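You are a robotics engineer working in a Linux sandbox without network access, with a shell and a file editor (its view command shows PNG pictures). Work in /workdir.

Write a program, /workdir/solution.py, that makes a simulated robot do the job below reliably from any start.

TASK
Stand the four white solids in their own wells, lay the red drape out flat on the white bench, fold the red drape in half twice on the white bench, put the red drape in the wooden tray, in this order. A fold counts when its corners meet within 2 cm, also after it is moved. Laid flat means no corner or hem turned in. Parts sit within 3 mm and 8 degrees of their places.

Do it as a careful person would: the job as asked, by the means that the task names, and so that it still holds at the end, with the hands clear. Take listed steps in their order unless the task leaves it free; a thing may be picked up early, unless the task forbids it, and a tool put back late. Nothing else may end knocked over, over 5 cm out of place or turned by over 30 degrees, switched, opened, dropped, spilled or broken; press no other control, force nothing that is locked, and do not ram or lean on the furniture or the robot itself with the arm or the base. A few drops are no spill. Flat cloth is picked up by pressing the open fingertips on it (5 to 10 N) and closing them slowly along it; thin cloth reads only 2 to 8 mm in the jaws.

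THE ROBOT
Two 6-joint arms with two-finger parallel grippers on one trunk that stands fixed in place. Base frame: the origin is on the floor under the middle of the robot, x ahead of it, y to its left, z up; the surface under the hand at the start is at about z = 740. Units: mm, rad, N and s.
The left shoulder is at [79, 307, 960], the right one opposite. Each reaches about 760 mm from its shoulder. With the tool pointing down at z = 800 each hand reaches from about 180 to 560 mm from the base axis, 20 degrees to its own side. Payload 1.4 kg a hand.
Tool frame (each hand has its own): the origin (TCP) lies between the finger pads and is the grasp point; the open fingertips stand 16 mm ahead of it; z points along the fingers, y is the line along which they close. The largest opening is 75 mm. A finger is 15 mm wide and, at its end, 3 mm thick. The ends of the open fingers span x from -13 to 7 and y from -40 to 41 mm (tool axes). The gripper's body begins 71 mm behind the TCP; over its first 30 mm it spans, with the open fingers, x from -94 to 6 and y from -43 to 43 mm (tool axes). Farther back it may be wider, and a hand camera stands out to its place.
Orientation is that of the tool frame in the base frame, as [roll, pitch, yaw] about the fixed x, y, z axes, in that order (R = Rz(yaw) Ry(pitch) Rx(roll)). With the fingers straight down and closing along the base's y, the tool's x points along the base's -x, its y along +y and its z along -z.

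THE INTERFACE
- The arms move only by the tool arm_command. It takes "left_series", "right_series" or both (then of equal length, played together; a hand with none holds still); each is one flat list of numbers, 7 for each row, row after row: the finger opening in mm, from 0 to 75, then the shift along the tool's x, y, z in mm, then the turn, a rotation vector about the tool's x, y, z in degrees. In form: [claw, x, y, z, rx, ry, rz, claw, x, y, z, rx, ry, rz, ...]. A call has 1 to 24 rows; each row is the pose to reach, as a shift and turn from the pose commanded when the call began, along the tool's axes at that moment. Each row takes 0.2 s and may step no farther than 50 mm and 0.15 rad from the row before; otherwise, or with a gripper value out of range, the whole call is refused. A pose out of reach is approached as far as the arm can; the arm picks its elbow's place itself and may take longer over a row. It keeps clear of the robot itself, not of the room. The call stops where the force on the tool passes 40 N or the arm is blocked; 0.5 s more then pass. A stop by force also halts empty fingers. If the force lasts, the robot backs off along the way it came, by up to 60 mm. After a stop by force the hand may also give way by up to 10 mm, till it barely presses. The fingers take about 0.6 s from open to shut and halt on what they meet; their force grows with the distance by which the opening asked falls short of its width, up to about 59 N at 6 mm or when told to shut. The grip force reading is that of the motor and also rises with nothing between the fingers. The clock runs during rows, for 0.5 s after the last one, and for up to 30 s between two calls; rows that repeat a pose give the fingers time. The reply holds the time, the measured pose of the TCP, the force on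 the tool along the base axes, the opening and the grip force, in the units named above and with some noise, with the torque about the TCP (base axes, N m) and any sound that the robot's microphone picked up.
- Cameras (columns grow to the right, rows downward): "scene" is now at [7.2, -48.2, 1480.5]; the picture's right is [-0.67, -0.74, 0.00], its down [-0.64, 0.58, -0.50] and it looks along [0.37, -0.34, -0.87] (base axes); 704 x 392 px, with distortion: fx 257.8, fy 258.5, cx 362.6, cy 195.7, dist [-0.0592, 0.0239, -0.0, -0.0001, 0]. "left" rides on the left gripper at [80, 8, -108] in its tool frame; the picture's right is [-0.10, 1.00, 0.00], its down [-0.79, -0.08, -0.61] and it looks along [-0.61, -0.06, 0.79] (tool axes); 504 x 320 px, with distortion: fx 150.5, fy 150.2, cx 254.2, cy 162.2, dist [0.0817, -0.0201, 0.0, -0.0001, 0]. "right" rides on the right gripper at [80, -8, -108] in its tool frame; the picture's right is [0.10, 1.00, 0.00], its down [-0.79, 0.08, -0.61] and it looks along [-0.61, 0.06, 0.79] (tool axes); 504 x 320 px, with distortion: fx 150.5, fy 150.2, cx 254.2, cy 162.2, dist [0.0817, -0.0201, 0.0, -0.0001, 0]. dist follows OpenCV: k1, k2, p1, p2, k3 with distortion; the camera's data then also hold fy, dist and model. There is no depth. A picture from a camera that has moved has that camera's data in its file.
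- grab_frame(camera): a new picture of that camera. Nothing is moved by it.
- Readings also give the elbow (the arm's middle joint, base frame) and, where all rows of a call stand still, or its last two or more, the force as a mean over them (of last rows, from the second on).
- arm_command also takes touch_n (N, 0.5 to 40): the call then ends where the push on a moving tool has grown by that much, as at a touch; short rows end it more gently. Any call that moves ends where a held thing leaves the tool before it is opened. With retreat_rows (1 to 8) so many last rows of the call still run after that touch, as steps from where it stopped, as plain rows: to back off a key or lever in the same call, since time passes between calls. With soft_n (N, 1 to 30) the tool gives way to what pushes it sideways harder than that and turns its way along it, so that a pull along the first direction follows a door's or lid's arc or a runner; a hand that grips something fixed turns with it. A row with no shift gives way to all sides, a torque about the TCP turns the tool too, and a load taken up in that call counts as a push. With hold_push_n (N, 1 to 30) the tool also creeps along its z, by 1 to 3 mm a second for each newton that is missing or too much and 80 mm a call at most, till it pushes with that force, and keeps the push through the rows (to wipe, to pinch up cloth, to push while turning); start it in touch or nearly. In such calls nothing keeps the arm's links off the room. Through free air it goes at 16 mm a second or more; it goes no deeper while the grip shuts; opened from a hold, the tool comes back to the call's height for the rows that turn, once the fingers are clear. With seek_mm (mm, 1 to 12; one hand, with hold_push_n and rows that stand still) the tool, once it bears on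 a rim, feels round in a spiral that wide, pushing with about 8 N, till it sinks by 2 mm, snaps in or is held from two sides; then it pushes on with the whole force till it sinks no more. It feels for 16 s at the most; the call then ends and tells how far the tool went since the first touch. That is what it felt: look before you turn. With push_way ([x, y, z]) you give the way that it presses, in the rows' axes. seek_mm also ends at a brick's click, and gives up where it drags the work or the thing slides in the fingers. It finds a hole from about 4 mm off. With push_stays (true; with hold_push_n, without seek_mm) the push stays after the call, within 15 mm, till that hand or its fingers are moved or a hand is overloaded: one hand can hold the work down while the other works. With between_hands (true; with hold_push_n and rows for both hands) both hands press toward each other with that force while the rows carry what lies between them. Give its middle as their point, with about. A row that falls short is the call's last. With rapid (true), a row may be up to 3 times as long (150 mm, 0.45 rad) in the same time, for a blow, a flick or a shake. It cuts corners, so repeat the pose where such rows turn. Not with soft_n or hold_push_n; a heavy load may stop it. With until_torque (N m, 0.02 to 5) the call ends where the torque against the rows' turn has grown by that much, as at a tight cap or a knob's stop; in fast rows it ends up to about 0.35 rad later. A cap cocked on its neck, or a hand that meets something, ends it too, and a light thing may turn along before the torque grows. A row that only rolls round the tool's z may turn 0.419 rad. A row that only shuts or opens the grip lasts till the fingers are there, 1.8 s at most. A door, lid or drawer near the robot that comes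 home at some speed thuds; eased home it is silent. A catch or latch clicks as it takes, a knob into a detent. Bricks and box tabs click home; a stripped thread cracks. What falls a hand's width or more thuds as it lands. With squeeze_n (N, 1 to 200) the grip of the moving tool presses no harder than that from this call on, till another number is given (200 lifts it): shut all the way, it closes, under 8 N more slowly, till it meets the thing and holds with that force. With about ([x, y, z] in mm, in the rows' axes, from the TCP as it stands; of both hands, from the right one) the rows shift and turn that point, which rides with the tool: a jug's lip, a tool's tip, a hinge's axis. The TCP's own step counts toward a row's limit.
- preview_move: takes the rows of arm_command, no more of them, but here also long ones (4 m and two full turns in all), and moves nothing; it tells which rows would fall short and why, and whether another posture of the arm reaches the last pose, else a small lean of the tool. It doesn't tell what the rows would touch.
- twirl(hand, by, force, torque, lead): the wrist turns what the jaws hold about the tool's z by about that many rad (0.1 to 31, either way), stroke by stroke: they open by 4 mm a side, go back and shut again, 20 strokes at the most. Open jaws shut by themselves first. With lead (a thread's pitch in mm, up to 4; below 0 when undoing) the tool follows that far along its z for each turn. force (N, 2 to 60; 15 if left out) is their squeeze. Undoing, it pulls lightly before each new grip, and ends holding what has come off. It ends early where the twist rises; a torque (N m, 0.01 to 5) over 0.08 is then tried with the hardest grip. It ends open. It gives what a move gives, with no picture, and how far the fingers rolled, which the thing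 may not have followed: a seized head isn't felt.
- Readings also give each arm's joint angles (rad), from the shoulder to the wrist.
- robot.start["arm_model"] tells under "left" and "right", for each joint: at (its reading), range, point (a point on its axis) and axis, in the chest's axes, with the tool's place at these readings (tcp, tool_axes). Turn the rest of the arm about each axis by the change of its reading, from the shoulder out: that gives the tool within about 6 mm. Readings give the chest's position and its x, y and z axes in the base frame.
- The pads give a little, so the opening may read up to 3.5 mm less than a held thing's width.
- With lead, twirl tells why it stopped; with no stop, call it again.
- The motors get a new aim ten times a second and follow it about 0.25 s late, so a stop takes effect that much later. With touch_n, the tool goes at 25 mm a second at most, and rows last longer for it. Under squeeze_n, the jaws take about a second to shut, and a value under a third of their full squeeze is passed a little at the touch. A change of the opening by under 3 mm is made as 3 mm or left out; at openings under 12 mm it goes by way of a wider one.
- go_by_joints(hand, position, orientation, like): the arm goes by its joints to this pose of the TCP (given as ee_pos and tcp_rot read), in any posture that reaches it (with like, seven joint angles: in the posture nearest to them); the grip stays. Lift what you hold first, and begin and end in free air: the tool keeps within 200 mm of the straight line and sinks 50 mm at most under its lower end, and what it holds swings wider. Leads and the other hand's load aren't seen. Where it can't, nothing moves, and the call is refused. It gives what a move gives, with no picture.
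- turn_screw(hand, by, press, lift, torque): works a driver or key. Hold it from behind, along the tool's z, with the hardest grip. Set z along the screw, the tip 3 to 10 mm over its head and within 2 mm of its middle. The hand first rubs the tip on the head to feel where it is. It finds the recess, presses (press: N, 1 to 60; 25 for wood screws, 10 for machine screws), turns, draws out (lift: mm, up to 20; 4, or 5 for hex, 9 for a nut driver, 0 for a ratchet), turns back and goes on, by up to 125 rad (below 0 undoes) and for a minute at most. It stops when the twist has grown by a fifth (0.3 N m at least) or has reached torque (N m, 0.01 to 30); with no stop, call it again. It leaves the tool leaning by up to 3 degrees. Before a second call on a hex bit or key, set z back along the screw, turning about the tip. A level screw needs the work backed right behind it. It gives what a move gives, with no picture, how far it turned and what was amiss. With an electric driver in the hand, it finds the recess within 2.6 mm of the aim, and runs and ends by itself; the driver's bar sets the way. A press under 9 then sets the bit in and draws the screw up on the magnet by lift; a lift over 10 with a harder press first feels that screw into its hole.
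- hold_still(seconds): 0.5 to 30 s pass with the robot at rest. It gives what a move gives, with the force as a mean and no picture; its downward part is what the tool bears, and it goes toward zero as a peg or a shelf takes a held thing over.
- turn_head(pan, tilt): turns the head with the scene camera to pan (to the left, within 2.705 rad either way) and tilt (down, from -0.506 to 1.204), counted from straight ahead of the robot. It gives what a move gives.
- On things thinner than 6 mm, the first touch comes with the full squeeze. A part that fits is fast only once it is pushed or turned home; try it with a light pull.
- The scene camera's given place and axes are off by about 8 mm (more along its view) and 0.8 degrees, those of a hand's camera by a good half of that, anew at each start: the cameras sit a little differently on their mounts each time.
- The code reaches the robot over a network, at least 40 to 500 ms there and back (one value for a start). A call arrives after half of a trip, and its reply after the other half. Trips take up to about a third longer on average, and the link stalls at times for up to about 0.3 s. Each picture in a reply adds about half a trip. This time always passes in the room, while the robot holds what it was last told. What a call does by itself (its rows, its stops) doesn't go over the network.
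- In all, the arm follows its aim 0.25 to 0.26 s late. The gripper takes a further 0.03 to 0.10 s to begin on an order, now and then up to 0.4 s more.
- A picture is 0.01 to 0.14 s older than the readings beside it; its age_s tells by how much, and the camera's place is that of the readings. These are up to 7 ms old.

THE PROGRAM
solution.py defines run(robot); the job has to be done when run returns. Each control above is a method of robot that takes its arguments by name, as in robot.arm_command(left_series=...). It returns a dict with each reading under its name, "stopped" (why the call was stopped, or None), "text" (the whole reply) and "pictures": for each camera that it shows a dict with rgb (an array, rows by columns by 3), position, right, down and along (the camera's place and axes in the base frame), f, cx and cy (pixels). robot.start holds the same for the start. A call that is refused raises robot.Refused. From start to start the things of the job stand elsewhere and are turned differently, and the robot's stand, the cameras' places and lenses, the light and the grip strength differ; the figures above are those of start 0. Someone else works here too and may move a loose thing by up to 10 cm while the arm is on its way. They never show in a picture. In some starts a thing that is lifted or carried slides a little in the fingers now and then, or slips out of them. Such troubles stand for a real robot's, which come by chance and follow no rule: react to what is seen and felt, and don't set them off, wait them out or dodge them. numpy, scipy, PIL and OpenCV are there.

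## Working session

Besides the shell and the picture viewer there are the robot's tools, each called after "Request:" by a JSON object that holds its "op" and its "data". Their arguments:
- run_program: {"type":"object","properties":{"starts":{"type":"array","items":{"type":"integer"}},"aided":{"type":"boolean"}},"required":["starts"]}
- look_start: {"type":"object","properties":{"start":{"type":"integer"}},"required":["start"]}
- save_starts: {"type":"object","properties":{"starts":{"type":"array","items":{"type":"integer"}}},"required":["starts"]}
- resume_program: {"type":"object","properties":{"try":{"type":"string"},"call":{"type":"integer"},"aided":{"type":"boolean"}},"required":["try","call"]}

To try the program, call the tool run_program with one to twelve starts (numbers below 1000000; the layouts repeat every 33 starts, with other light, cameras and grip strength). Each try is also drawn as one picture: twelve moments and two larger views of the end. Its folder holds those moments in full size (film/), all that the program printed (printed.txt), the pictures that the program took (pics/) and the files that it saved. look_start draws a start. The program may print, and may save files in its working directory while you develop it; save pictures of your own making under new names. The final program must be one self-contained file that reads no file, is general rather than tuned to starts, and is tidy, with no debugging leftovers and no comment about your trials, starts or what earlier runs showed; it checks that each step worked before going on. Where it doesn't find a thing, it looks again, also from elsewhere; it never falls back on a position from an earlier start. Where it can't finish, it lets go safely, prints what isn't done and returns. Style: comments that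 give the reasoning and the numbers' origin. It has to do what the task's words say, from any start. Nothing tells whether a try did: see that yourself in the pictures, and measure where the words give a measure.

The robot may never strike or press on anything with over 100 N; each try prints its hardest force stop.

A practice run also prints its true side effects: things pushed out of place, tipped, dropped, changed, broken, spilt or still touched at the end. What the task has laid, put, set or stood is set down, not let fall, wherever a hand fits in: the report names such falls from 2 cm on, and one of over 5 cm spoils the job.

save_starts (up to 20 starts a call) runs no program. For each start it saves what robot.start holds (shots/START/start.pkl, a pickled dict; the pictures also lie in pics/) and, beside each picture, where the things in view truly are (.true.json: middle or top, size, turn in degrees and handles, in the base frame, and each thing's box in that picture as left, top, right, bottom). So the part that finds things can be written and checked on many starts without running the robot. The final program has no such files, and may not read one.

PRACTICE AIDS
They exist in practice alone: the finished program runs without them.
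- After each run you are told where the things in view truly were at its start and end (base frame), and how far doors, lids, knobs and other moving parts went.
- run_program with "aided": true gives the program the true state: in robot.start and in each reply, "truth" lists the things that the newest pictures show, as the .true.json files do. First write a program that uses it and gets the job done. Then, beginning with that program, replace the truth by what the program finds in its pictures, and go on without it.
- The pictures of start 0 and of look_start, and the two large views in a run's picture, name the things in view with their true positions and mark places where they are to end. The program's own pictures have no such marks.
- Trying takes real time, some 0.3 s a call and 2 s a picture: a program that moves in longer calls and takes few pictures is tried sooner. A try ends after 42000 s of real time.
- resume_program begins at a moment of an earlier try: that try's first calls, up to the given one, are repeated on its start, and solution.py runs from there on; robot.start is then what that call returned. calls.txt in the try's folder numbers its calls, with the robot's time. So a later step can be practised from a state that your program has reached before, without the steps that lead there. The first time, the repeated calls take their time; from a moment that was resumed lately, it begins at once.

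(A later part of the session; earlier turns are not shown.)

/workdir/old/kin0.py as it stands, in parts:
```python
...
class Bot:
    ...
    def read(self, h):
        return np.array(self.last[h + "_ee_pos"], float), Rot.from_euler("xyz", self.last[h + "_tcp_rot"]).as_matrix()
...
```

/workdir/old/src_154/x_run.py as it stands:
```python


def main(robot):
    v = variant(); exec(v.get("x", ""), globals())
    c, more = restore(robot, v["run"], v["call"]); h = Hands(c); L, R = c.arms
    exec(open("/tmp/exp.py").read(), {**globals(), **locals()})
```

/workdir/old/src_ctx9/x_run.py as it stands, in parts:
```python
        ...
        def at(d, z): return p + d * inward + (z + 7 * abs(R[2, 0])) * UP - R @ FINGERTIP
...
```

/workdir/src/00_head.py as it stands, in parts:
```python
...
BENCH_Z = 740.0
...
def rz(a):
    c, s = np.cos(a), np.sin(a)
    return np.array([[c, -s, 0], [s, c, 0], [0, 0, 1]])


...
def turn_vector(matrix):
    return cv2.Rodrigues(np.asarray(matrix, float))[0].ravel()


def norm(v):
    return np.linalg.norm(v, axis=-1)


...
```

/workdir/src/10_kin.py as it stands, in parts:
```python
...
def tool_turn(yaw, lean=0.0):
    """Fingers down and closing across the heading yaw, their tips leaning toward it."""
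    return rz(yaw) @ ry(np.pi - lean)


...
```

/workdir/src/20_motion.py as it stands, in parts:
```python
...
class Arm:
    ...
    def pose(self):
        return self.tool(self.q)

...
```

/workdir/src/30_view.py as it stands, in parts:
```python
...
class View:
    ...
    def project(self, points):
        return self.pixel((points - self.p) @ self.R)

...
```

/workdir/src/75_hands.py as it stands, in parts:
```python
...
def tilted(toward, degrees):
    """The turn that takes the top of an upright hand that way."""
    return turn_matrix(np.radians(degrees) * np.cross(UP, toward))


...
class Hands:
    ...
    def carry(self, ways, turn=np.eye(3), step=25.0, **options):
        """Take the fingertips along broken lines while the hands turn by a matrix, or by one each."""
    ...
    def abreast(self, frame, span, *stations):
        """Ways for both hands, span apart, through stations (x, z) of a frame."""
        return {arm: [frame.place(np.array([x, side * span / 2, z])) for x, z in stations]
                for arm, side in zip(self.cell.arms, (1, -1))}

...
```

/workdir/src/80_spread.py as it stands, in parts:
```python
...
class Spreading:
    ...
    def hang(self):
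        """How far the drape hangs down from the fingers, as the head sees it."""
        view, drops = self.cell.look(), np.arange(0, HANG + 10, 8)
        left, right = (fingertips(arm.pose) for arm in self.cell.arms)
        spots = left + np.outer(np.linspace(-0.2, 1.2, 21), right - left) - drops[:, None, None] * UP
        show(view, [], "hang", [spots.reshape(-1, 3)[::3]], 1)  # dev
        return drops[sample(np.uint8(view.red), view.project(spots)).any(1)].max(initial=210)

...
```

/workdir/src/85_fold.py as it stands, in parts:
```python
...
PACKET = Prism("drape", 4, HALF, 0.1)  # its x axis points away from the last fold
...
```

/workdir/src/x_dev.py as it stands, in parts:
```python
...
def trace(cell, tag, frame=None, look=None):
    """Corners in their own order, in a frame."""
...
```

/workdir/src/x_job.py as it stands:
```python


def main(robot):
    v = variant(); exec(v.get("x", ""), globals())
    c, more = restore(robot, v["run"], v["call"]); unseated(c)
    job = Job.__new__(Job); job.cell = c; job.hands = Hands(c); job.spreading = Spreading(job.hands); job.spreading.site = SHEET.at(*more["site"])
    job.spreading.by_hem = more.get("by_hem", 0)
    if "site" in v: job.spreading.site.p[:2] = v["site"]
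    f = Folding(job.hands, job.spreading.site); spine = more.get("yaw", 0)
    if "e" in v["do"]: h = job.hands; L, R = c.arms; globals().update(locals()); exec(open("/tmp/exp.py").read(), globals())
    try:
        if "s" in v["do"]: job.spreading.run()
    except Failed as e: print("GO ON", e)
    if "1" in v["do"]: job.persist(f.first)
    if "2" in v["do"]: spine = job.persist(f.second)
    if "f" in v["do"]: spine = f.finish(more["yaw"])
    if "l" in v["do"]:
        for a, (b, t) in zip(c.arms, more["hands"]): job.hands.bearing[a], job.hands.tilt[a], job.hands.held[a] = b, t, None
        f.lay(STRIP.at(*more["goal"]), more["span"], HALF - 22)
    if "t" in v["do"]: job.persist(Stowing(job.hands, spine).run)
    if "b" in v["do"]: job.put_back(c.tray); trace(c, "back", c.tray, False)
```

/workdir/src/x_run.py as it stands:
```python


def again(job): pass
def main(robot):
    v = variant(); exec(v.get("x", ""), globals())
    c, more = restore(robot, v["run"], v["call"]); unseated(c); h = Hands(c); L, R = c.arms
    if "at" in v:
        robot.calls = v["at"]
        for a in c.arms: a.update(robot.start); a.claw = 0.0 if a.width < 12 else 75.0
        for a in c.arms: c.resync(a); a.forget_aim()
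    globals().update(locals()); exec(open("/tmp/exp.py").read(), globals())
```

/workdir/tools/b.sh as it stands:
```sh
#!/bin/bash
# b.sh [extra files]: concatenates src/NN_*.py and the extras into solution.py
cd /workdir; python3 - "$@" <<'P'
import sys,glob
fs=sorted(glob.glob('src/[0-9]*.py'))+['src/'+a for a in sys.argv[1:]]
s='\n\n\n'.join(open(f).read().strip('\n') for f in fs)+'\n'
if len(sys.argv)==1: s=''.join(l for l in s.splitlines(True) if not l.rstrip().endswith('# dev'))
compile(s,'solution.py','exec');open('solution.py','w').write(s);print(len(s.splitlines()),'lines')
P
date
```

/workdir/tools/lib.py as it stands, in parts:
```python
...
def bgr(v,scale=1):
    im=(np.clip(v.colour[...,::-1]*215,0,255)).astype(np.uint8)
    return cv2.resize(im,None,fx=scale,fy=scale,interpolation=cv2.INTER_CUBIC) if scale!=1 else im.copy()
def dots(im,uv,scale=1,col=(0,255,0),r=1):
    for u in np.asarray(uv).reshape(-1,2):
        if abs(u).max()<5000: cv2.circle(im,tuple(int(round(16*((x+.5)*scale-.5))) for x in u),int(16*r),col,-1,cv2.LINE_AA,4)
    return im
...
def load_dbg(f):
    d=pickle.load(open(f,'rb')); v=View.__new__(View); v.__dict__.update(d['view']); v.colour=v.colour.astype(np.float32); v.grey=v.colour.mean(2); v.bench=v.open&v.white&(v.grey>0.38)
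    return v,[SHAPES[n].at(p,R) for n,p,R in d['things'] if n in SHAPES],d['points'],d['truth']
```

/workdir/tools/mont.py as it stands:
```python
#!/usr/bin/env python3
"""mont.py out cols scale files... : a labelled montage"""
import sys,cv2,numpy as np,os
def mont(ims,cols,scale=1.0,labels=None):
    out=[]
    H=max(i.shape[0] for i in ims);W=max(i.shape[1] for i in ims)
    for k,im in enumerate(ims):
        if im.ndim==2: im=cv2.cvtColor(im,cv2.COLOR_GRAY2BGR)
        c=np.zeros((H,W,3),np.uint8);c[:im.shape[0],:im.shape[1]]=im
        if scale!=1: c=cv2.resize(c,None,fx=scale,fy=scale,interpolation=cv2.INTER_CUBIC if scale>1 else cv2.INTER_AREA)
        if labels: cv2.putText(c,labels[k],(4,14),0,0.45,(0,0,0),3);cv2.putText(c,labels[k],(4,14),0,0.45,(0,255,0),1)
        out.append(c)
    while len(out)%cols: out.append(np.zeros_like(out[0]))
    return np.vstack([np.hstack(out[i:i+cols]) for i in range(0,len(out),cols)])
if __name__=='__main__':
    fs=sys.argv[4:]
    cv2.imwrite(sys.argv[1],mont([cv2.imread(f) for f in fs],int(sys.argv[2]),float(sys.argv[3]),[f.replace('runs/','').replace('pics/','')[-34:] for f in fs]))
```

```bash
cd /workdir && for n in 155 156 157; do cat runs/${n}_*/log.txt | cut -c1-160; done
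```

```text
VARIANT run="153_start13",call=185,at=218,goal=(380,40,0),leans=(10,-20),x="LIMIT=600",ways=[[[(180,182),(130,168)],[(70,156)],[(-70,36),(-85,20)]],[[(175,186),
Traceback (most recent call last):
  File "solution.py", line 3203, in run
    try: main(Spy(robot))
         ~~~~^^^^^^^^^^^^
  File "solution.py", line 3287, in main
    for a in c.arms: c.resync(a); a.forget_aim()
                     ~~~~~~~~^^^
  File "solution.py", line 432, in resync
    self.note(self.robot.go_by_joints(
              ~~~~~~~~~~~~~~~~~~~~~~~^
  File "solution.py", line 3197, in call
    if time.time() - T0 > LIMIT: raise TimeoutError("dev limit")
                                 ^^^^^^^^^^^^^^^^^^^^^^^^^^^^^^^
TimeoutError: dev limit

real 1634 cpu 1
VARIANT run="153_start13",call=185,at=218,goal=(380,40,0),leans=(10,-20),x="LIMIT=600",ways=[[[(175,186),(95,152)],[(-2,42),(-22,20)],[(-105,20)]],[[(175,186),(
tilt [ -5.2 -14.9  -0.4]
tilt [ 4.6 -7.1 -1.2]
T hang x 188,195,158,177 y -91,-96,-93,-90 z 9,10,17,12 top 217 tip 192,82,202 w2.0 tip 187,-82,196 w3.4 WORST 37
WAY [[(175, 186), (95, 152)], [(-2, 42), (-22, 20)], [(-105, 20)]]
T part x 154,161,119,149 y -110,-113,-114,-101 z 1,1,1,1 top 165 tip 90,81,150 w2.0 tip 89,-83,152 w3.4 WORST 42
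T part x 149,153,119,144 y -107,-109,-114,-99 z 1,2,1,1 top 35 tip -26,80,20 w2.0 tip -25,-82,18 w3.4 WORST 34
   lack 0.01 [ -3.  29.   8. -10.  23.  16.]
T part x 74,76,51,71 y -103,-105,-111,-98 z 2,3,1,1 top 39 tip -104,81,22 w2.0 tip -103,-80,21 w3.4 WORST 25
T rehang x 199,206,165,187 y -100,-105,-106,-103 z 14,17,21,17 top 215 tip 187,82,199 w2.0 tip 187,-81,199 w3.4 WORST 41
WAY [[(175, 186), (95, 152)], [(-2, 42), (-22, 20)], [(-105, 20)]]
T part x 150,155,129,142 y -109,-113,-114,-109 z 1,2,1,1 top 165 tip 92,81,151 w2.0 tip 90,-83,151 w3.4 WORST 26
T part x 148,153,128,141 y -107,-110,-114,-107 z 2,3,1,1 top 35 tip -25,80,19 w2.0 tip -26,-83,20 w3.4 WORST 25
   lack 0.01 [ -3.  29.   8. -10.  23.  16.]
T part x 74,75,56,69 y -105,-109,-112,-105 z 2,3,1,1 top 39 tip -102,80,22 w2.0 tip -103,-80,23 w3.1 WORST 19
real 303 cpu 3
VARIANT run="153_start13",call=185,at=218,goal=(380,40,0),leans=(10,-20),x="LIMIT=600",ways=[[[(175,186),(100,135)],[(0,70)],[(-85,60),(-105,20)]]]
tilt [ -5.2 -14.9  -0.4]
tilt [ 4.6 -7.1 -1.2]
T hang x 188,195,158,177 y -91,-96,-93,-90 z 9,10,17,12 top 217 tip 192,82,202 w2.0 tip 187,-82,196 w3.4 WORST 37
WAY [[(175, 186), (100, 135)], [(0, 70)], [(-85, 60), (-105, 20)]]
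T part x 171,179,129,162 y -112,-115,-116,-105 z 1,2,1,1 top 147 tip 96,81,133 w2.0 tip 95,-83,134 w3.4 WORST 50
T part x 148,152,112,139 y -109,-111,-117,-102 z 1,2,1,1 top 82 tip -4,80,66 w2.0 tip -2,-83,69 w3.4 WORST 40
   lack 0.01 [ -3.  29.   8. -10.  23.  16.]
T part x 68,70,36,60 y -104,-107,-113,-97 z 2,3,1,1 top 36 tip -105,82,19 w2.0 tip -101,-79,21 w3.4 WORST 34
real 130 cpu 1
```

```bash
cd /workdir
sed -i 's/    v = variant(); exec/    globals().update(T0=time.time()); v = variant(); exec/' src/x_run.py src/x_job.py
cat > /tmp/exp.py <<'E'
goal = PACKET.at([*v["goal"][:2], BENCH_Z], rz(np.radians(v["goal"][2])))
for a, lean in zip(c.arms, v["leans"]):
    B = min((tool_turn(goal.yaw + f, np.radians(lean)) for f in (np.pi / 2, -np.pi / 2)), key=lambda B: norm(turn_vector(a.pose[1] @ B.T)))
    h.bearing[a], h.tilt[a], h.held[a] = B, np.zeros(3), None
span = h.span + v.get("apart", 6)
pre, X = v.get("pre", 0), v.get("X", 190)
h.carry(h.abreast(goal, span, (190, 215), (X, 215), (X, 203)), {L: tilted(-goal.R[:, 0], pre), R: rz(np.radians(v.get("twist", 0))) @ tilted(-goal.R[:, 0], pre)}, step=14, rest=5)
trace(c, "hang", goal)
way = v["way"]
for k, part in enumerate(way):
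    h.carry(h.abreast(goal, span, *part), tilted(-goal.R[:, 0], (45 - pre) * (k == len(way) - 1)), step=v.get("step", 16), rest=2 * (k == len(way) - 1))
    trace(c, "part", goal, False)
E
B='run="153_start13",call=185,at=218,goal=(380,40,0),leans=(10,-20),x="LIMIT=400"'
cat > /tmp/variants <<E
$B,way=[[(180,182),(130,168)],[(70,156)],[(-70,36),(-85,20)]]
$B,pre=45,X=240,way=[[(225,186),(125,152)],[(-2,42),(-22,20)],[(-105,20)]]
$B,twist=30,way=[[(175,186),(95,152)],[(-2,42),(-22,20)],[(-105,20)]]
$B,apart=-14,way=[[(175,186),(95,152)],[(-2,42),(-22,20)],[(-105,20)]]
E
tools/b.sh x_dev.py x_run.py
```

```text
3288 lines
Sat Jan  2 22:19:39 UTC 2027
```

Request:
{"op": "resume_program", "data": {"try": "153_start13", "call": 218, "aided": true}}

```text
start 13: the program ran to its end; ended at 455 s after 7 calls; force stops 0; side effects: drape tray was pushed out of place; drape is still touched; picture: runs/158_start13/film.png
truly, at the start (base frame, mm): wooden holder middle [520.0, 469.0, 752.0], turned -16.0 degrees; white cube middle [220.0, 420.0, 770.0], turned -90.0 degrees; white cylinder middle [300.0, 421.0, 783.0], turned -90.0 degrees; white six-sided prism middle [321.0, 556.0, 776.0], turned -94.0 degrees; white ball middle [219.0, 504.0, 774.0], turned -90.0 degrees; red drape middle [450.0, 168.0, 758.0], its own corners [[489.0, 214.0, 741.0], [359.0, 281.0, 741.0], [456.0, 122.0, 743.0], [552.0, 99.0, 741.0]], 24% lying open; drape tray top [337.0, -213.0, 745.0], turned -81.0 degrees; parts board middle [259.0, 462.0, 747.0], turned -90.0 degrees; wooden tray middle [337.0, -213.0, 754.0], turned -81.0 degrees
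truly, at the end (base frame, mm): wooden holder middle [520.0, 469.0, 752.0], turned -16.0 degrees; white cube middle [220.0, 420.0, 770.0], turned -90.0 degrees; red drape middle [379.0, 30.0, 745.0], its own corners [[476.0, -62.0, 742.0], [476.0, -66.0, 744.0], [459.0, -68.0, 741.0], [470.0, -59.0, 741.0]], 25% lying open; white bench top [496.0, 140.0, 740.0], turned 90.0 degrees; drape tray top [343.0, -264.0, 745.0], turned -80.0 degrees; wooden tray middle [343.0, -264.0, 754.0], turned -80.0 degrees; parts board middle [259.0, 462.0, 747.0], turned -90.0 degrees
```

Request:
{"op": "resume_program", "data": {"try": "153_start13", "call": 218, "aided": true}}

```text
start 13: the program ran to its end; ended at 457 s after 7 calls; force stops 0; side effects: drape tray was pushed out of place; drape is still touched; picture: runs/159_start13/film.png
truly, at the start (base frame, mm): wooden holder middle [520.0, 469.0, 752.0], turned -16.0 degrees; white cube middle [220.0, 420.0, 770.0], turned -90.0 degrees; white cylinder middle [300.0, 421.0, 783.0], turned -90.0 degrees; white six-sided prism middle [321.0, 556.0, 776.0], turned -94.0 degrees; white ball middle [219.0, 504.0, 774.0], turned -90.0 degrees; red drape middle [450.0, 168.0, 758.0], its own corners [[489.0, 214.0, 741.0], [359.0, 281.0, 741.0], [456.0, 122.0, 743.0], [552.0, 99.0, 741.0]], 24% lying open; drape tray top [337.0, -213.0, 745.0], turned -81.0 degrees; parts board middle [259.0, 462.0, 747.0], turned -90.0 degrees; wooden tray middle [337.0, -213.0, 754.0], turned -81.0 degrees
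truly, at the end (base frame, mm): wooden holder middle [520.0, 469.0, 752.0], turned -16.0 degrees; white cube middle [220.0, 420.0, 770.0], turned -90.0 degrees; white cylinder middle [300.0, 421.0, 783.0], turned -90.0 degrees; red drape middle [357.0, 29.0, 745.0], its own corners [[455.0, -61.0, 742.0], [454.0, -66.0, 744.0], [439.0, -68.0, 741.0], [449.0, -62.0, 741.0]], 24% lying open; white bench top [496.0, 140.0, 740.0], turned 90.0 degrees; drape tray top [343.0, -264.0, 745.0], turned -80.0 degrees; wooden tray middle [343.0, -264.0, 754.0], turned -80.0 degrees; parts board middle [259.0, 462.0, 747.0], turned -90.0 degrees
```

Request:
{"op": "resume_program", "data": {"try": "153_start13", "call": 218, "aided": true}}

```text
start 13: the program ran to its end; ended at 457 s after 7 calls; force stops 0; side effects: drape tray was pushed out of place; drape is still touched; picture: runs/160_start13/film.png
truly, at the start (base frame, mm): wooden holder middle [520.0, 469.0, 752.0], turned -16.0 degrees; white cube middle [220.0, 420.0, 770.0], turned -90.0 degrees; white cylinder middle [300.0, 421.0, 783.0], turned -90.0 degrees; white six-sided prism middle [321.0, 556.0, 776.0], turned -94.0 degrees; white ball middle [219.0, 504.0, 774.0], turned -90.0 degrees; red drape middle [450.0, 168.0, 758.0], its own corners [[489.0, 214.0, 741.0], [359.0, 281.0, 741.0], [456.0, 122.0, 743.0], [552.0, 99.0, 741.0]], 24% lying open; drape tray top [337.0, -213.0, 745.0], turned -81.0 degrees; parts board middle [259.0, 462.0, 747.0], turned -90.0 degrees; wooden tray middle [337.0, -213.0, 754.0], turned -81.0 degrees
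truly, at the end (base frame, mm): wooden holder middle [520.0, 469.0, 752.0], turned -16.0 degrees; white cube middle [220.0, 420.0, 770.0], turned -90.0 degrees; white cylinder middle [300.0, 421.0, 783.0], turned -90.0 degrees; red drape middle [357.0, 28.0, 745.0], its own corners [[454.0, -64.0, 742.0], [453.0, -69.0, 743.0], [434.0, -70.0, 741.0], [453.0, -60.0, 741.0]], 25% lying open; white bench top [496.0, 140.0, 740.0], turned 90.0 degrees; drape tray top [343.0, -264.0, 745.0], turned -80.0 degrees; wooden tray middle [343.0, -264.0, 754.0], turned -80.0 degrees; parts board middle [259.0, 462.0, 747.0], turned -90.0 degrees
```

Request:
{"op": "resume_program", "data": {"try": "153_start13", "call": 218, "aided": true}}

```text
start 13: the program ran to its end; ended at 456 s after 7 calls; force stops 0; side effects: drape tray was pushed out of place; drape is still touched; picture: runs/161_start13/film.png
truly, at the start (base frame, mm): wooden holder middle [520.0, 469.0, 752.0], turned -16.0 degrees; white cube middle [220.0, 420.0, 770.0], turned -90.0 degrees; white cylinder middle [300.0, 421.0, 783.0], turned -90.0 degrees; white six-sided prism middle [321.0, 556.0, 776.0], turned -94.0 degrees; white ball middle [219.0, 504.0, 774.0], turned -90.0 degrees; red drape middle [450.0, 168.0, 758.0], its own corners [[489.0, 214.0, 741.0], [359.0, 281.0, 741.0], [456.0, 122.0, 743.0], [552.0, 99.0, 741.0]], 24% lying open; drape tray top [337.0, -213.0, 745.0], turned -81.0 degrees; parts board middle [259.0, 462.0, 747.0], turned -90.0 degrees; wooden tray middle [337.0, -213.0, 754.0], turned -81.0 degrees
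truly, at the end (base frame, mm): wooden holder middle [520.0, 469.0, 752.0], turned -16.0 degrees; white cube middle [220.0, 420.0, 770.0], turned -90.0 degrees; white cylinder middle [300.0, 421.0, 783.0], turned -90.0 degrees; red drape middle [356.0, 31.0, 745.0], its own corners [[453.0, -61.0, 742.0], [452.0, -64.0, 743.0], [435.0, -67.0, 741.0], [446.0, -60.0, 741.0]], 24% lying open; white bench top [496.0, 140.0, 740.0], turned 90.0 degrees; drape tray top [343.0, -264.0, 745.0], turned -80.0 degrees; wooden tray middle [343.0, -264.0, 754.0], turned -80.0 degrees; parts board middle [259.0, 462.0, 747.0], turned -90.0 degrees
```

```bash
cd /workdir && for n in 158 159 160 161; do cat runs/${n}_*/log.txt | sed 's/.*LIMIT=400",//' | cut -c1-160; done; ls runs/158_start13 runs/158_start13/pics
```

```text
way=[[(180,182),(130,168)],[(70,156)],[(-70,36),(-85,20)]]
T hang x 192,199,162,180 y -84,-88,-86,-82 z 1,2,8,4 top 215 tip 193,82,200 w2.0 tip 187,-81,188 w3.4 WORST 37
T part x 172,178,154,165 y -118,-122,-120,-111 z 2,1,1,1 top 179 tip 126,83,151 w2.0 tip 127,-80,166 w3.4 WORST 24
T part x 131,138,113,124 y -107,-111,-111,-102 z 1,1,1,1 top 170 tip 68,80,155 w2.0 tip 68,-83,157 w3.4 WORST 25
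T part x 96,96,79,90 y -102,-106,-108,-99 z 2,4,1,1 top 34 tip -84,82,18 w2.0 tip -83,-78,19 w3.1 WORST 18
real 115 cpu 1
pre=45,X=240,way=[[(225,186),(125,152)],[(-2,42),(-22,20)],[(-105,20)]]
T hang x 250,258,219,229 y -101,-110,-106,-102 z 12,19,16,16 top 207 tip 237,81,197 w2.0 tip 237,-83,197 w3.1 WORST 39
T part x 202,206,182,194 y -106,-113,-111,-105 z 1,2,1,1 top 156 tip 121,81,144 w2.0 tip 120,-83,146 w3.1 WORST 24
T part x 159,159,142,153 y -87,-92,-96,-89 z 2,3,1,1 top 41 tip -29,90,13 w2.0 tip -16,-72,27 w3.1 WORST 19
   lack 0.01 [ -3.  29.   8. -10.  23.  16.]
T part x 75,74,59,69 y -101,-106,-108,-102 z 2,4,1,1 top 39 tip -104,80,22 w2.0 tip -103,-80,22 w3.1 WORST 17
real 145 cpu 1
twist=30,way=[[(175,186),(95,152)],[(-2,42),(-22,20)],[(-105,20)]]
T hang x 210,220,177,188 y -99,-104,-103,-98 z 14,18,18,16 top 216 tip 193,79,201 w2.0 tip 191,-80,199 w3.4 WORST 43
T part x 169,173,144,164 y -105,-109,-112,-99 z 1,1,1,1 top 166 tip 93,79,147 w2.0 tip 94,-81,153 w3.1 WORST 29
T part x 149,149,125,144 y -106,-111,-111,-100 z 2,3,1,1 top 35 tip -27,79,19 w2.0 tip -26,-81,19 w3.4 WORST 24
   lack 0.00 [-3. 29.  8.  1. 25. -3.]
T part x 74,73,54,73 y -104,-109,-110,-100 z 2,3,1,1 top 40 tip -104,80,22 w2.0 tip -102,-80,22 w3.4 WORST 21
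real 135 cpu 1
apart=-14,way=[[(175,186),(95,152)],[(-2,42),(-22,20)],[(-105,20)]]
T hang x 193,202,155,180 y -98,-104,-99,-98 z 10,13,17,14 top 212 tip 188,76,196 w2.0 tip 189,-75,196 w3.4 WORST 47
T part x 154,161,133,144 y -106,-109,-109,-102 z 1,1,1,1 top 165 tip 91,76,151 w2.0 tip 90,-77,151 w3.4 WORST 28
T part x 151,155,130,141 y -105,-107,-109,-102 z 1,2,1,1 top 35 tip -26,76,19 w2.0 tip -25,-76,16 w3.4 WORST 25
   lack 0.00 [ -8.  30.   7. -10.  23.  17.]
T part x 73,72,55,66 y -101,-104,-107,-100 z 2,3,1,1 top 40 tip -106,73,21 w2.0 tip -104,-71,20 w3.4 WORST 19
real 128 cpu 1
runs/158_start13:
calls.txt
dbg_222_hang.jpg
dbg_222_hang.pkl
film
film.png
log.txt
pics
printed.txt
solution.py
texts.txt

runs/158_start13/pics:
261_scene.json
261_scene.png
```

```bash
cd /workdir && python3 - <<'E'
exec(open('/workdir/tools/lib.py').read())
ims=[]
for n in (158,159,160,161):
    v,_,_,T=load_dbg(glob.glob('runs/%d_start13/dbg*hang.pkl'%n)[0]); o=np.array(T['red drape']['own_corners'],float); u=v.project(o.mean(0)+[0,80,90]).astype(int).ravel()
    im=bgr(v,5); dots(im,v.project(o),5,r=2); ims.append(im[(u[1]-40)*5:(u[1]+40)*5,(u[0]-40)*5:(u[0]+40)*5])
cv2.imwrite('v/a.png',np.hstack(ims))
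E
ls runs/158_start13/film
```

```text
00_441s.png
01_441s.png
02_441s.png
03_447s.png
04_447s.png
05_447s.png
06_447s.png
07_447s.png
08_447s.png
09_455s.png
10_455s.png
11_455s.png
```

View /workdir/v/a.png

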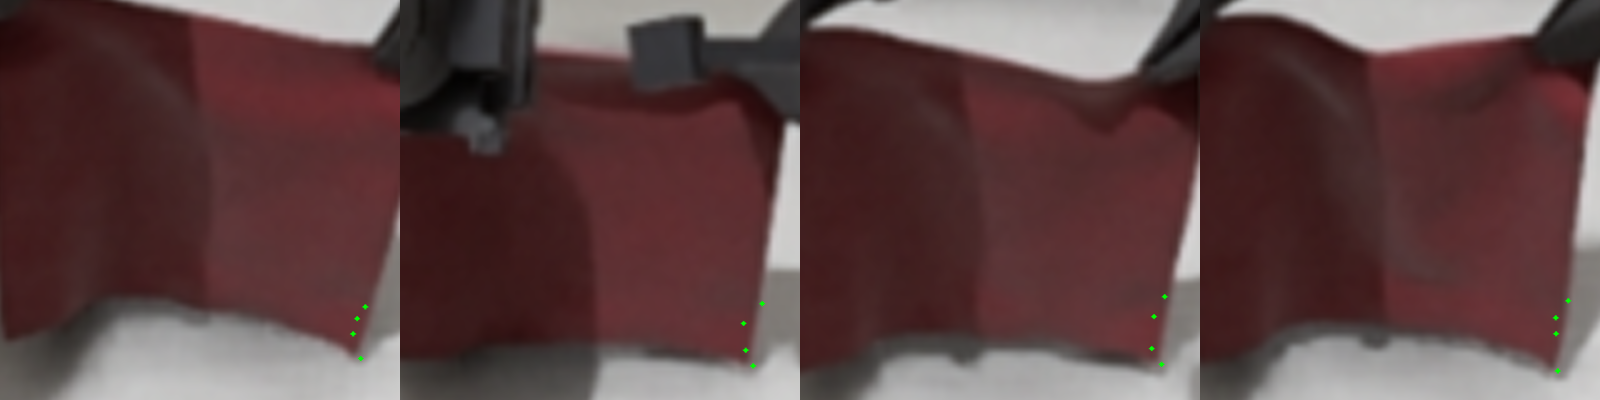

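```bash
cd /workdir && wc -l src/* && cat /tmp/bystart
```

```text
    78 src/00_head.py
   124 src/10_kin.py
   309 src/20_motion.py
   150 src/30_view.py
   189 src/35_body.py
   117 src/40_calib.py
   164 src/45_find_solids.py
   289 src/50_cell.py
   314 src/60_solids.py
    94 src/65_room.py
   133 src/70_see_drape.py
   527 src/75_hands.py
   276 src/80_spread.py
   176 src/85_fold.py
   106 src/88_stow.py
    88 src/90_job.py
   111 src/x_dev.py
    10 src/x_drape.py
     8 src/x_full.py
    21 src/x_job.py
    11 src/x_run.py
  3295 total
0 LIMIT=5
```

```bash
cd /workdir && cat src/85_fold.py
```

```text
# --------------------------------------------------------- folding the drape

STRIP = Prism("drape", 4, HALF, 0.1, length=DRAPE)
TURNED_STRIP = Prism("drape", 4, DRAPE, 0.1, length=HALF)
PACKET = Prism("drape", 4, HALF, 0.1)  # its x axis points away from the last fold
DABS = 125.0  # from the middle of the once folded drape to the fingertips that slide it
MARGIN = 23.0  # from the free hems to the fingers; farther in, the lower layer lies too firmly to buckle
# The openings down to which the fingers gather, and their push. The lower of two layers needs
# over 7 N to buckle, and once it has, so much would draw a second fold in.
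GATHER = (36.0, 13.0), (20.0, 5.0)
# How far out and up the fingers pass on their way down. It begins shallow, so that
# a corner that hangs ahead is brushed back, not run over.
DESCENT = np.array([(135, 186), (55, 152), (-42, 42), (-62, 20)])


def crowding(cell, sheet, tray):
    """A cost for the room that a sheet lacks."""
    corners = sheet.place(sheet.corners)
    lacks = [ROOM - room_round(sheet, [cell.holder]), ROOM / 2 - room_round(sheet, [cell.board]),
             ROOM - room_round(sheet, [tray]), ROOM - cell.edge_gap(corners).min(), 205 - corners[:, 0].min()]
    return np.square(np.maximum(lacks, 0) / 8).sum()


def side_middles(sheet):
    return sheet.p + np.outer((1, -1), sheet.depths[0] * sheet.R[:, 1])


def check_fold(quad, width, most=14.0):
    """Layers that don't cover each other show as an outline that is too large, or not square."""
    sides("fold1" if width > HALF else "fold2")  # dev
    excess = abs(quad.lengths - [HALF - 2, width - 1, HALF - 2, width - 1])
    print("   check %.0f" % max(excess.max(), quad.blunt.max(), quad.waves.max()))  # dev
    if max(excess.max(), quad.blunt.max(), quad.waves.max()) > most:
        raise Failed("the corners of the fold do not meet")


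class Folding:
    """The third step: two folds.

    Each time, both hands lift the middle line. The halves fall together by their weight, and
    are drawn onto the bench as one. The corners are never pinched, so they stay flat.
    """

    def __init__(self, hands, site):
        self.cell, self.hands, self.site = hands.cell, hands, site
        self.yaw = site.yaw  # across the first fold

    def quad(self, yaw):
        return Quad(Outline(self.cell.glance()), yaw)

    def halve(self, yaw, goal, drag):
        """Lift the middle line, which lies across yaw, and lay the halves down with their free edge along goal's x.

        The lowest layer lands with a belly, of which a longer drag over the bench takes out a third of its length.
        """
        cell, hands, height = self.cell, self.hands, HALF + 6
        span = norm(fingertips(cell.left.goal) - fingertips(cell.right.goal))
        hands.raise_both(120, rest=0)
        hands.carry(hands.abreast(goal, span, (150, height)), rz(goal.yaw - yaw), step=20)
        span = hands.stretch(span + 30)
        while drag > 0 and not hands.can_hold(hands.abreast(goal, span, (150 + drag, height))):
            drag -= 10
        hands.carry(hands.abreast(goal, span, (150 + drag, height)), step=10, rest=4)
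        print("   drag", drag); trace(cell, "hang", goal, False)  # dev
        hands.carry(hands.abreast(goal, span, *DESCENT + (drag, 0), (-105, 20)), tilted(-goal.R[:, 0], 45), step=16)
        hands.release(-goal.R[:, 0], 24, np.outer((-20, -45), goal.R[:, 0]) + 12 * UP)
        quad = self.quad(goal.yaw)
        show(quad.outline.view, [], "folded"); trace(cell, "folded", goal, False); keep(cell, site=(self.site.p, self.site.R), yaw=goal.yaw)  # dev
        return quad

    def first(self):
        cell, quad = self.cell, self.quad(self.site.yaw)
        strips = [STRIP.at([x, self.site.p[1] + y, BENCH_Z], self.site.R)
                  for x, y in itertools.product(range(410, 451, 10), range(-100, 101, 10))]
        goal = min(strips, key=lambda strip: (
            crowding(cell, strip, cell.tray) + (strip.p[1] / 200) ** 2 + (strip.p[0] - 420) ** 2 / 900))
        check_fold(self.halve(self.gather(quad, Pleat.margin), goal, 0), DRAPE)

    def can_halve(self, left, right):
        return self.hands.pair(*zip(middle_pleats(left, right, (Pleat.margin, MARGIN))))

    def turned_places(self, quad):
        """Where both hands get at the middle of the once folded drape side by side, the best first."""
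        def cost(sheet):
            halfway = sheet.at((sheet.p + quad.p) / 2, rz((sheet.yaw + heading(quad.out[0])) / 2))
            return (sum(crowding(self.cell, place, self.cell.tray) for place in (sheet, halfway))
                    + np.square([norm(sheet.p - quad.p) / 80, (sheet.yaw - 0.5) / 0.25, max(0, sheet.p[1] - 40) / 70]).sum())

        places = [TURNED_STRIP.at([x, quad.p[1] + y, BENCH_Z], rz(np.radians(yaw))) for x, y, yaw in itertools.product(
            range(380, 461, 20), range(-120, 121, 20), range(0, 46, 5))]
        # It comes to lie a little off its aim.
        for aside, sheet in itertools.product((25, 10), sorted(places, key=cost)[:150]):
            if all(self.can_halve(*side_middles(sheet.at(sheet.p + [12, y, 0], rz(sheet.yaw + turn))))
                   for y, turn in itertools.product((aside, -aside), (0.1, 0.0))):
                yield sheet

    def second(self):
        """Turn the once folded drape till both hands get at its middle, and halve it."""
        for _ in range(4):
            quad = self.quad(self.yaw)
            along = unit(quad.middles[0] - quad.middles[2])
            if self.yaw != self.site.yaw and self.can_halve(*quad.middles[1::2]):
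                return self.finish(heading(along))
            goal = next(self.turned_places(quad), None)
            if not goal:
                break
            print("   turned", goal.p[:2], round(np.degrees(goal.yaw)))  # dev
            self.hands.draw(quad.outline, quad.p + np.outer((DABS, -DABS), along), goal.p, goal.yaw - heading(along))
            self.yaw = goal.yaw - np.pi / 2
            keep(self.cell, site=(self.site.p, self.site.R), yaw=goal.yaw)  # dev
        raise Failed("there is no room for the second fold")

    def off_middle(self, quad, pleats):
        """How far along their way the true middle of each side lies from the pleats on it.

        The head's camera and a hand disagree by some 3 mm, so each hand also looks at the ends of its side.
        """
        hands, way = self.hands, pleats[0].way
        inward, offs, shifts = np.outer((1, -1), unit(pleats[1].p - pleats[0].p)), np.zeros(2), ([], [])
        for sign in 1, -1:
            hands.hover(hands.pair(*([MiddlePleat(pleat.inner + sign * far * way, way, far / 200) for far in (100, 50, 0)]
                                     for pleat in pleats)))
            for i, arm in enumerate(self.cell.arms):
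                view, end = self.cell.look(arm), pleats[i].p + sign * quad.lengths[2 * i] / 2 * way - 8 * inward[i]
                show(view, [], "end" + view.camera.name[0], [[end]], 1)  # dev
                afar = quad.outline.edge(end, sign * way, inward[i]) or 0.0
                offs[i] += sign * afar / 2
                # A slanting view takes an edge that stands up for one that lies farther off.
                if unit(view.p - end)[2] > 0.6 and view.red.mean() > 0.05:
                    near = Outline(view).edge(end, sign * way, inward[i])
                    shifts[i].extend([] if near is None else [sign * (near - afar)])
        print("   ends", offs, *map(np.array, shifts))  # dev
        return offs + [np.mean(shift or 0) for shift in shifts]

    def gather(self, quad, margin):
        """Pleat the middle line of a quad; gives the yaw across it."""
        cell, hands = self.cell, self.hands
        pleats = middle_pleats(*quad.middles[::2], (Pleat.margin, margin))
        grips, way = hands.pair(*zip(pleats)), pleats[0].way
        if not grips:
            raise Failed("the middle of the drape is out of reach")
        trace(cell, "before", STRIP.at(at_height(quad.p, BENCH_Z), rz(heading(way))), False)  # dev
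        # The cloth kinks every 17 mm, and the ridge only forms at the middle kink if the fingers stand within 6 mm of it.
        grips = [Grip(grip.arm, MiddlePleat(grip.pinch.inner + off * way, way), grip.yaw, grip.lean)
                 for grip, off in zip(grips, self.off_middle(quad, pleats))]
        hands.approach(grips, quad.outline)
        self.raise_ridge(grips)
        self.raise_ridge([grip for grip in grips if grip.arm.width < EMPTY])
        return heading(way)

    def raise_ridge(self, grips):
        """Gather the cloth under the fingers; they are lifted off it for the last of their way."""
        cell, arms = self.cell, [grip.arm for grip in grips]
        if not grips:
            return
        self.hands.press(grips, GATHER[0][1], within=1.6)
        trace(cell, "pressed", look=False)  # dev
        for opening, force in GATHER:
            cell.stay(arms, 3, push=-force * UP, claw=opening, rest=1)
        cell.play({arm: arm.line(arm.goal[0] + 1.5 * UP, rows=2) for arm in arms})
        cell.stay(arms, 2, claw=0.0)
        trace(cell, "shut", look=False)  # dev
        self.hands.held.update({grip.arm: grip for grip in grips})
        cell.play({arm: arm.line(arm.goal[0] + 14 * UP, step=7) for arm in arms})

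    def finish(self, yaw):
        cell, quad = self.cell, self.quad(yaw)
        packets = [PACKET.at([x, y, BENCH_Z], rz(np.radians(turn)))
                   for x, y, turn in itertools.product(range(380, 421, 10), range(-240, 101, 20), range(0, 26, 5))]
        # Off to the right, the hands hold the drape more upright if it faces the robot.
        goal = min(packets, key=lambda packet: (
            sum(crowding(cell, packet.at(packet.place(x * level(0))), cell.tray) for x in (-30, 85))
            + np.square([packet.p[1] / 100, (packet.p[0] - 380) / 25, (packet.yaw + packet.p[1] / 800) / 0.15]).sum()))
        print("   packet", goal.p[:2], round(np.degrees(goal.yaw)))  # dev
        check_fold(self.halve(self.gather(quad, MARGIN), goal, 40), HALF)
        return goal.yaw
```

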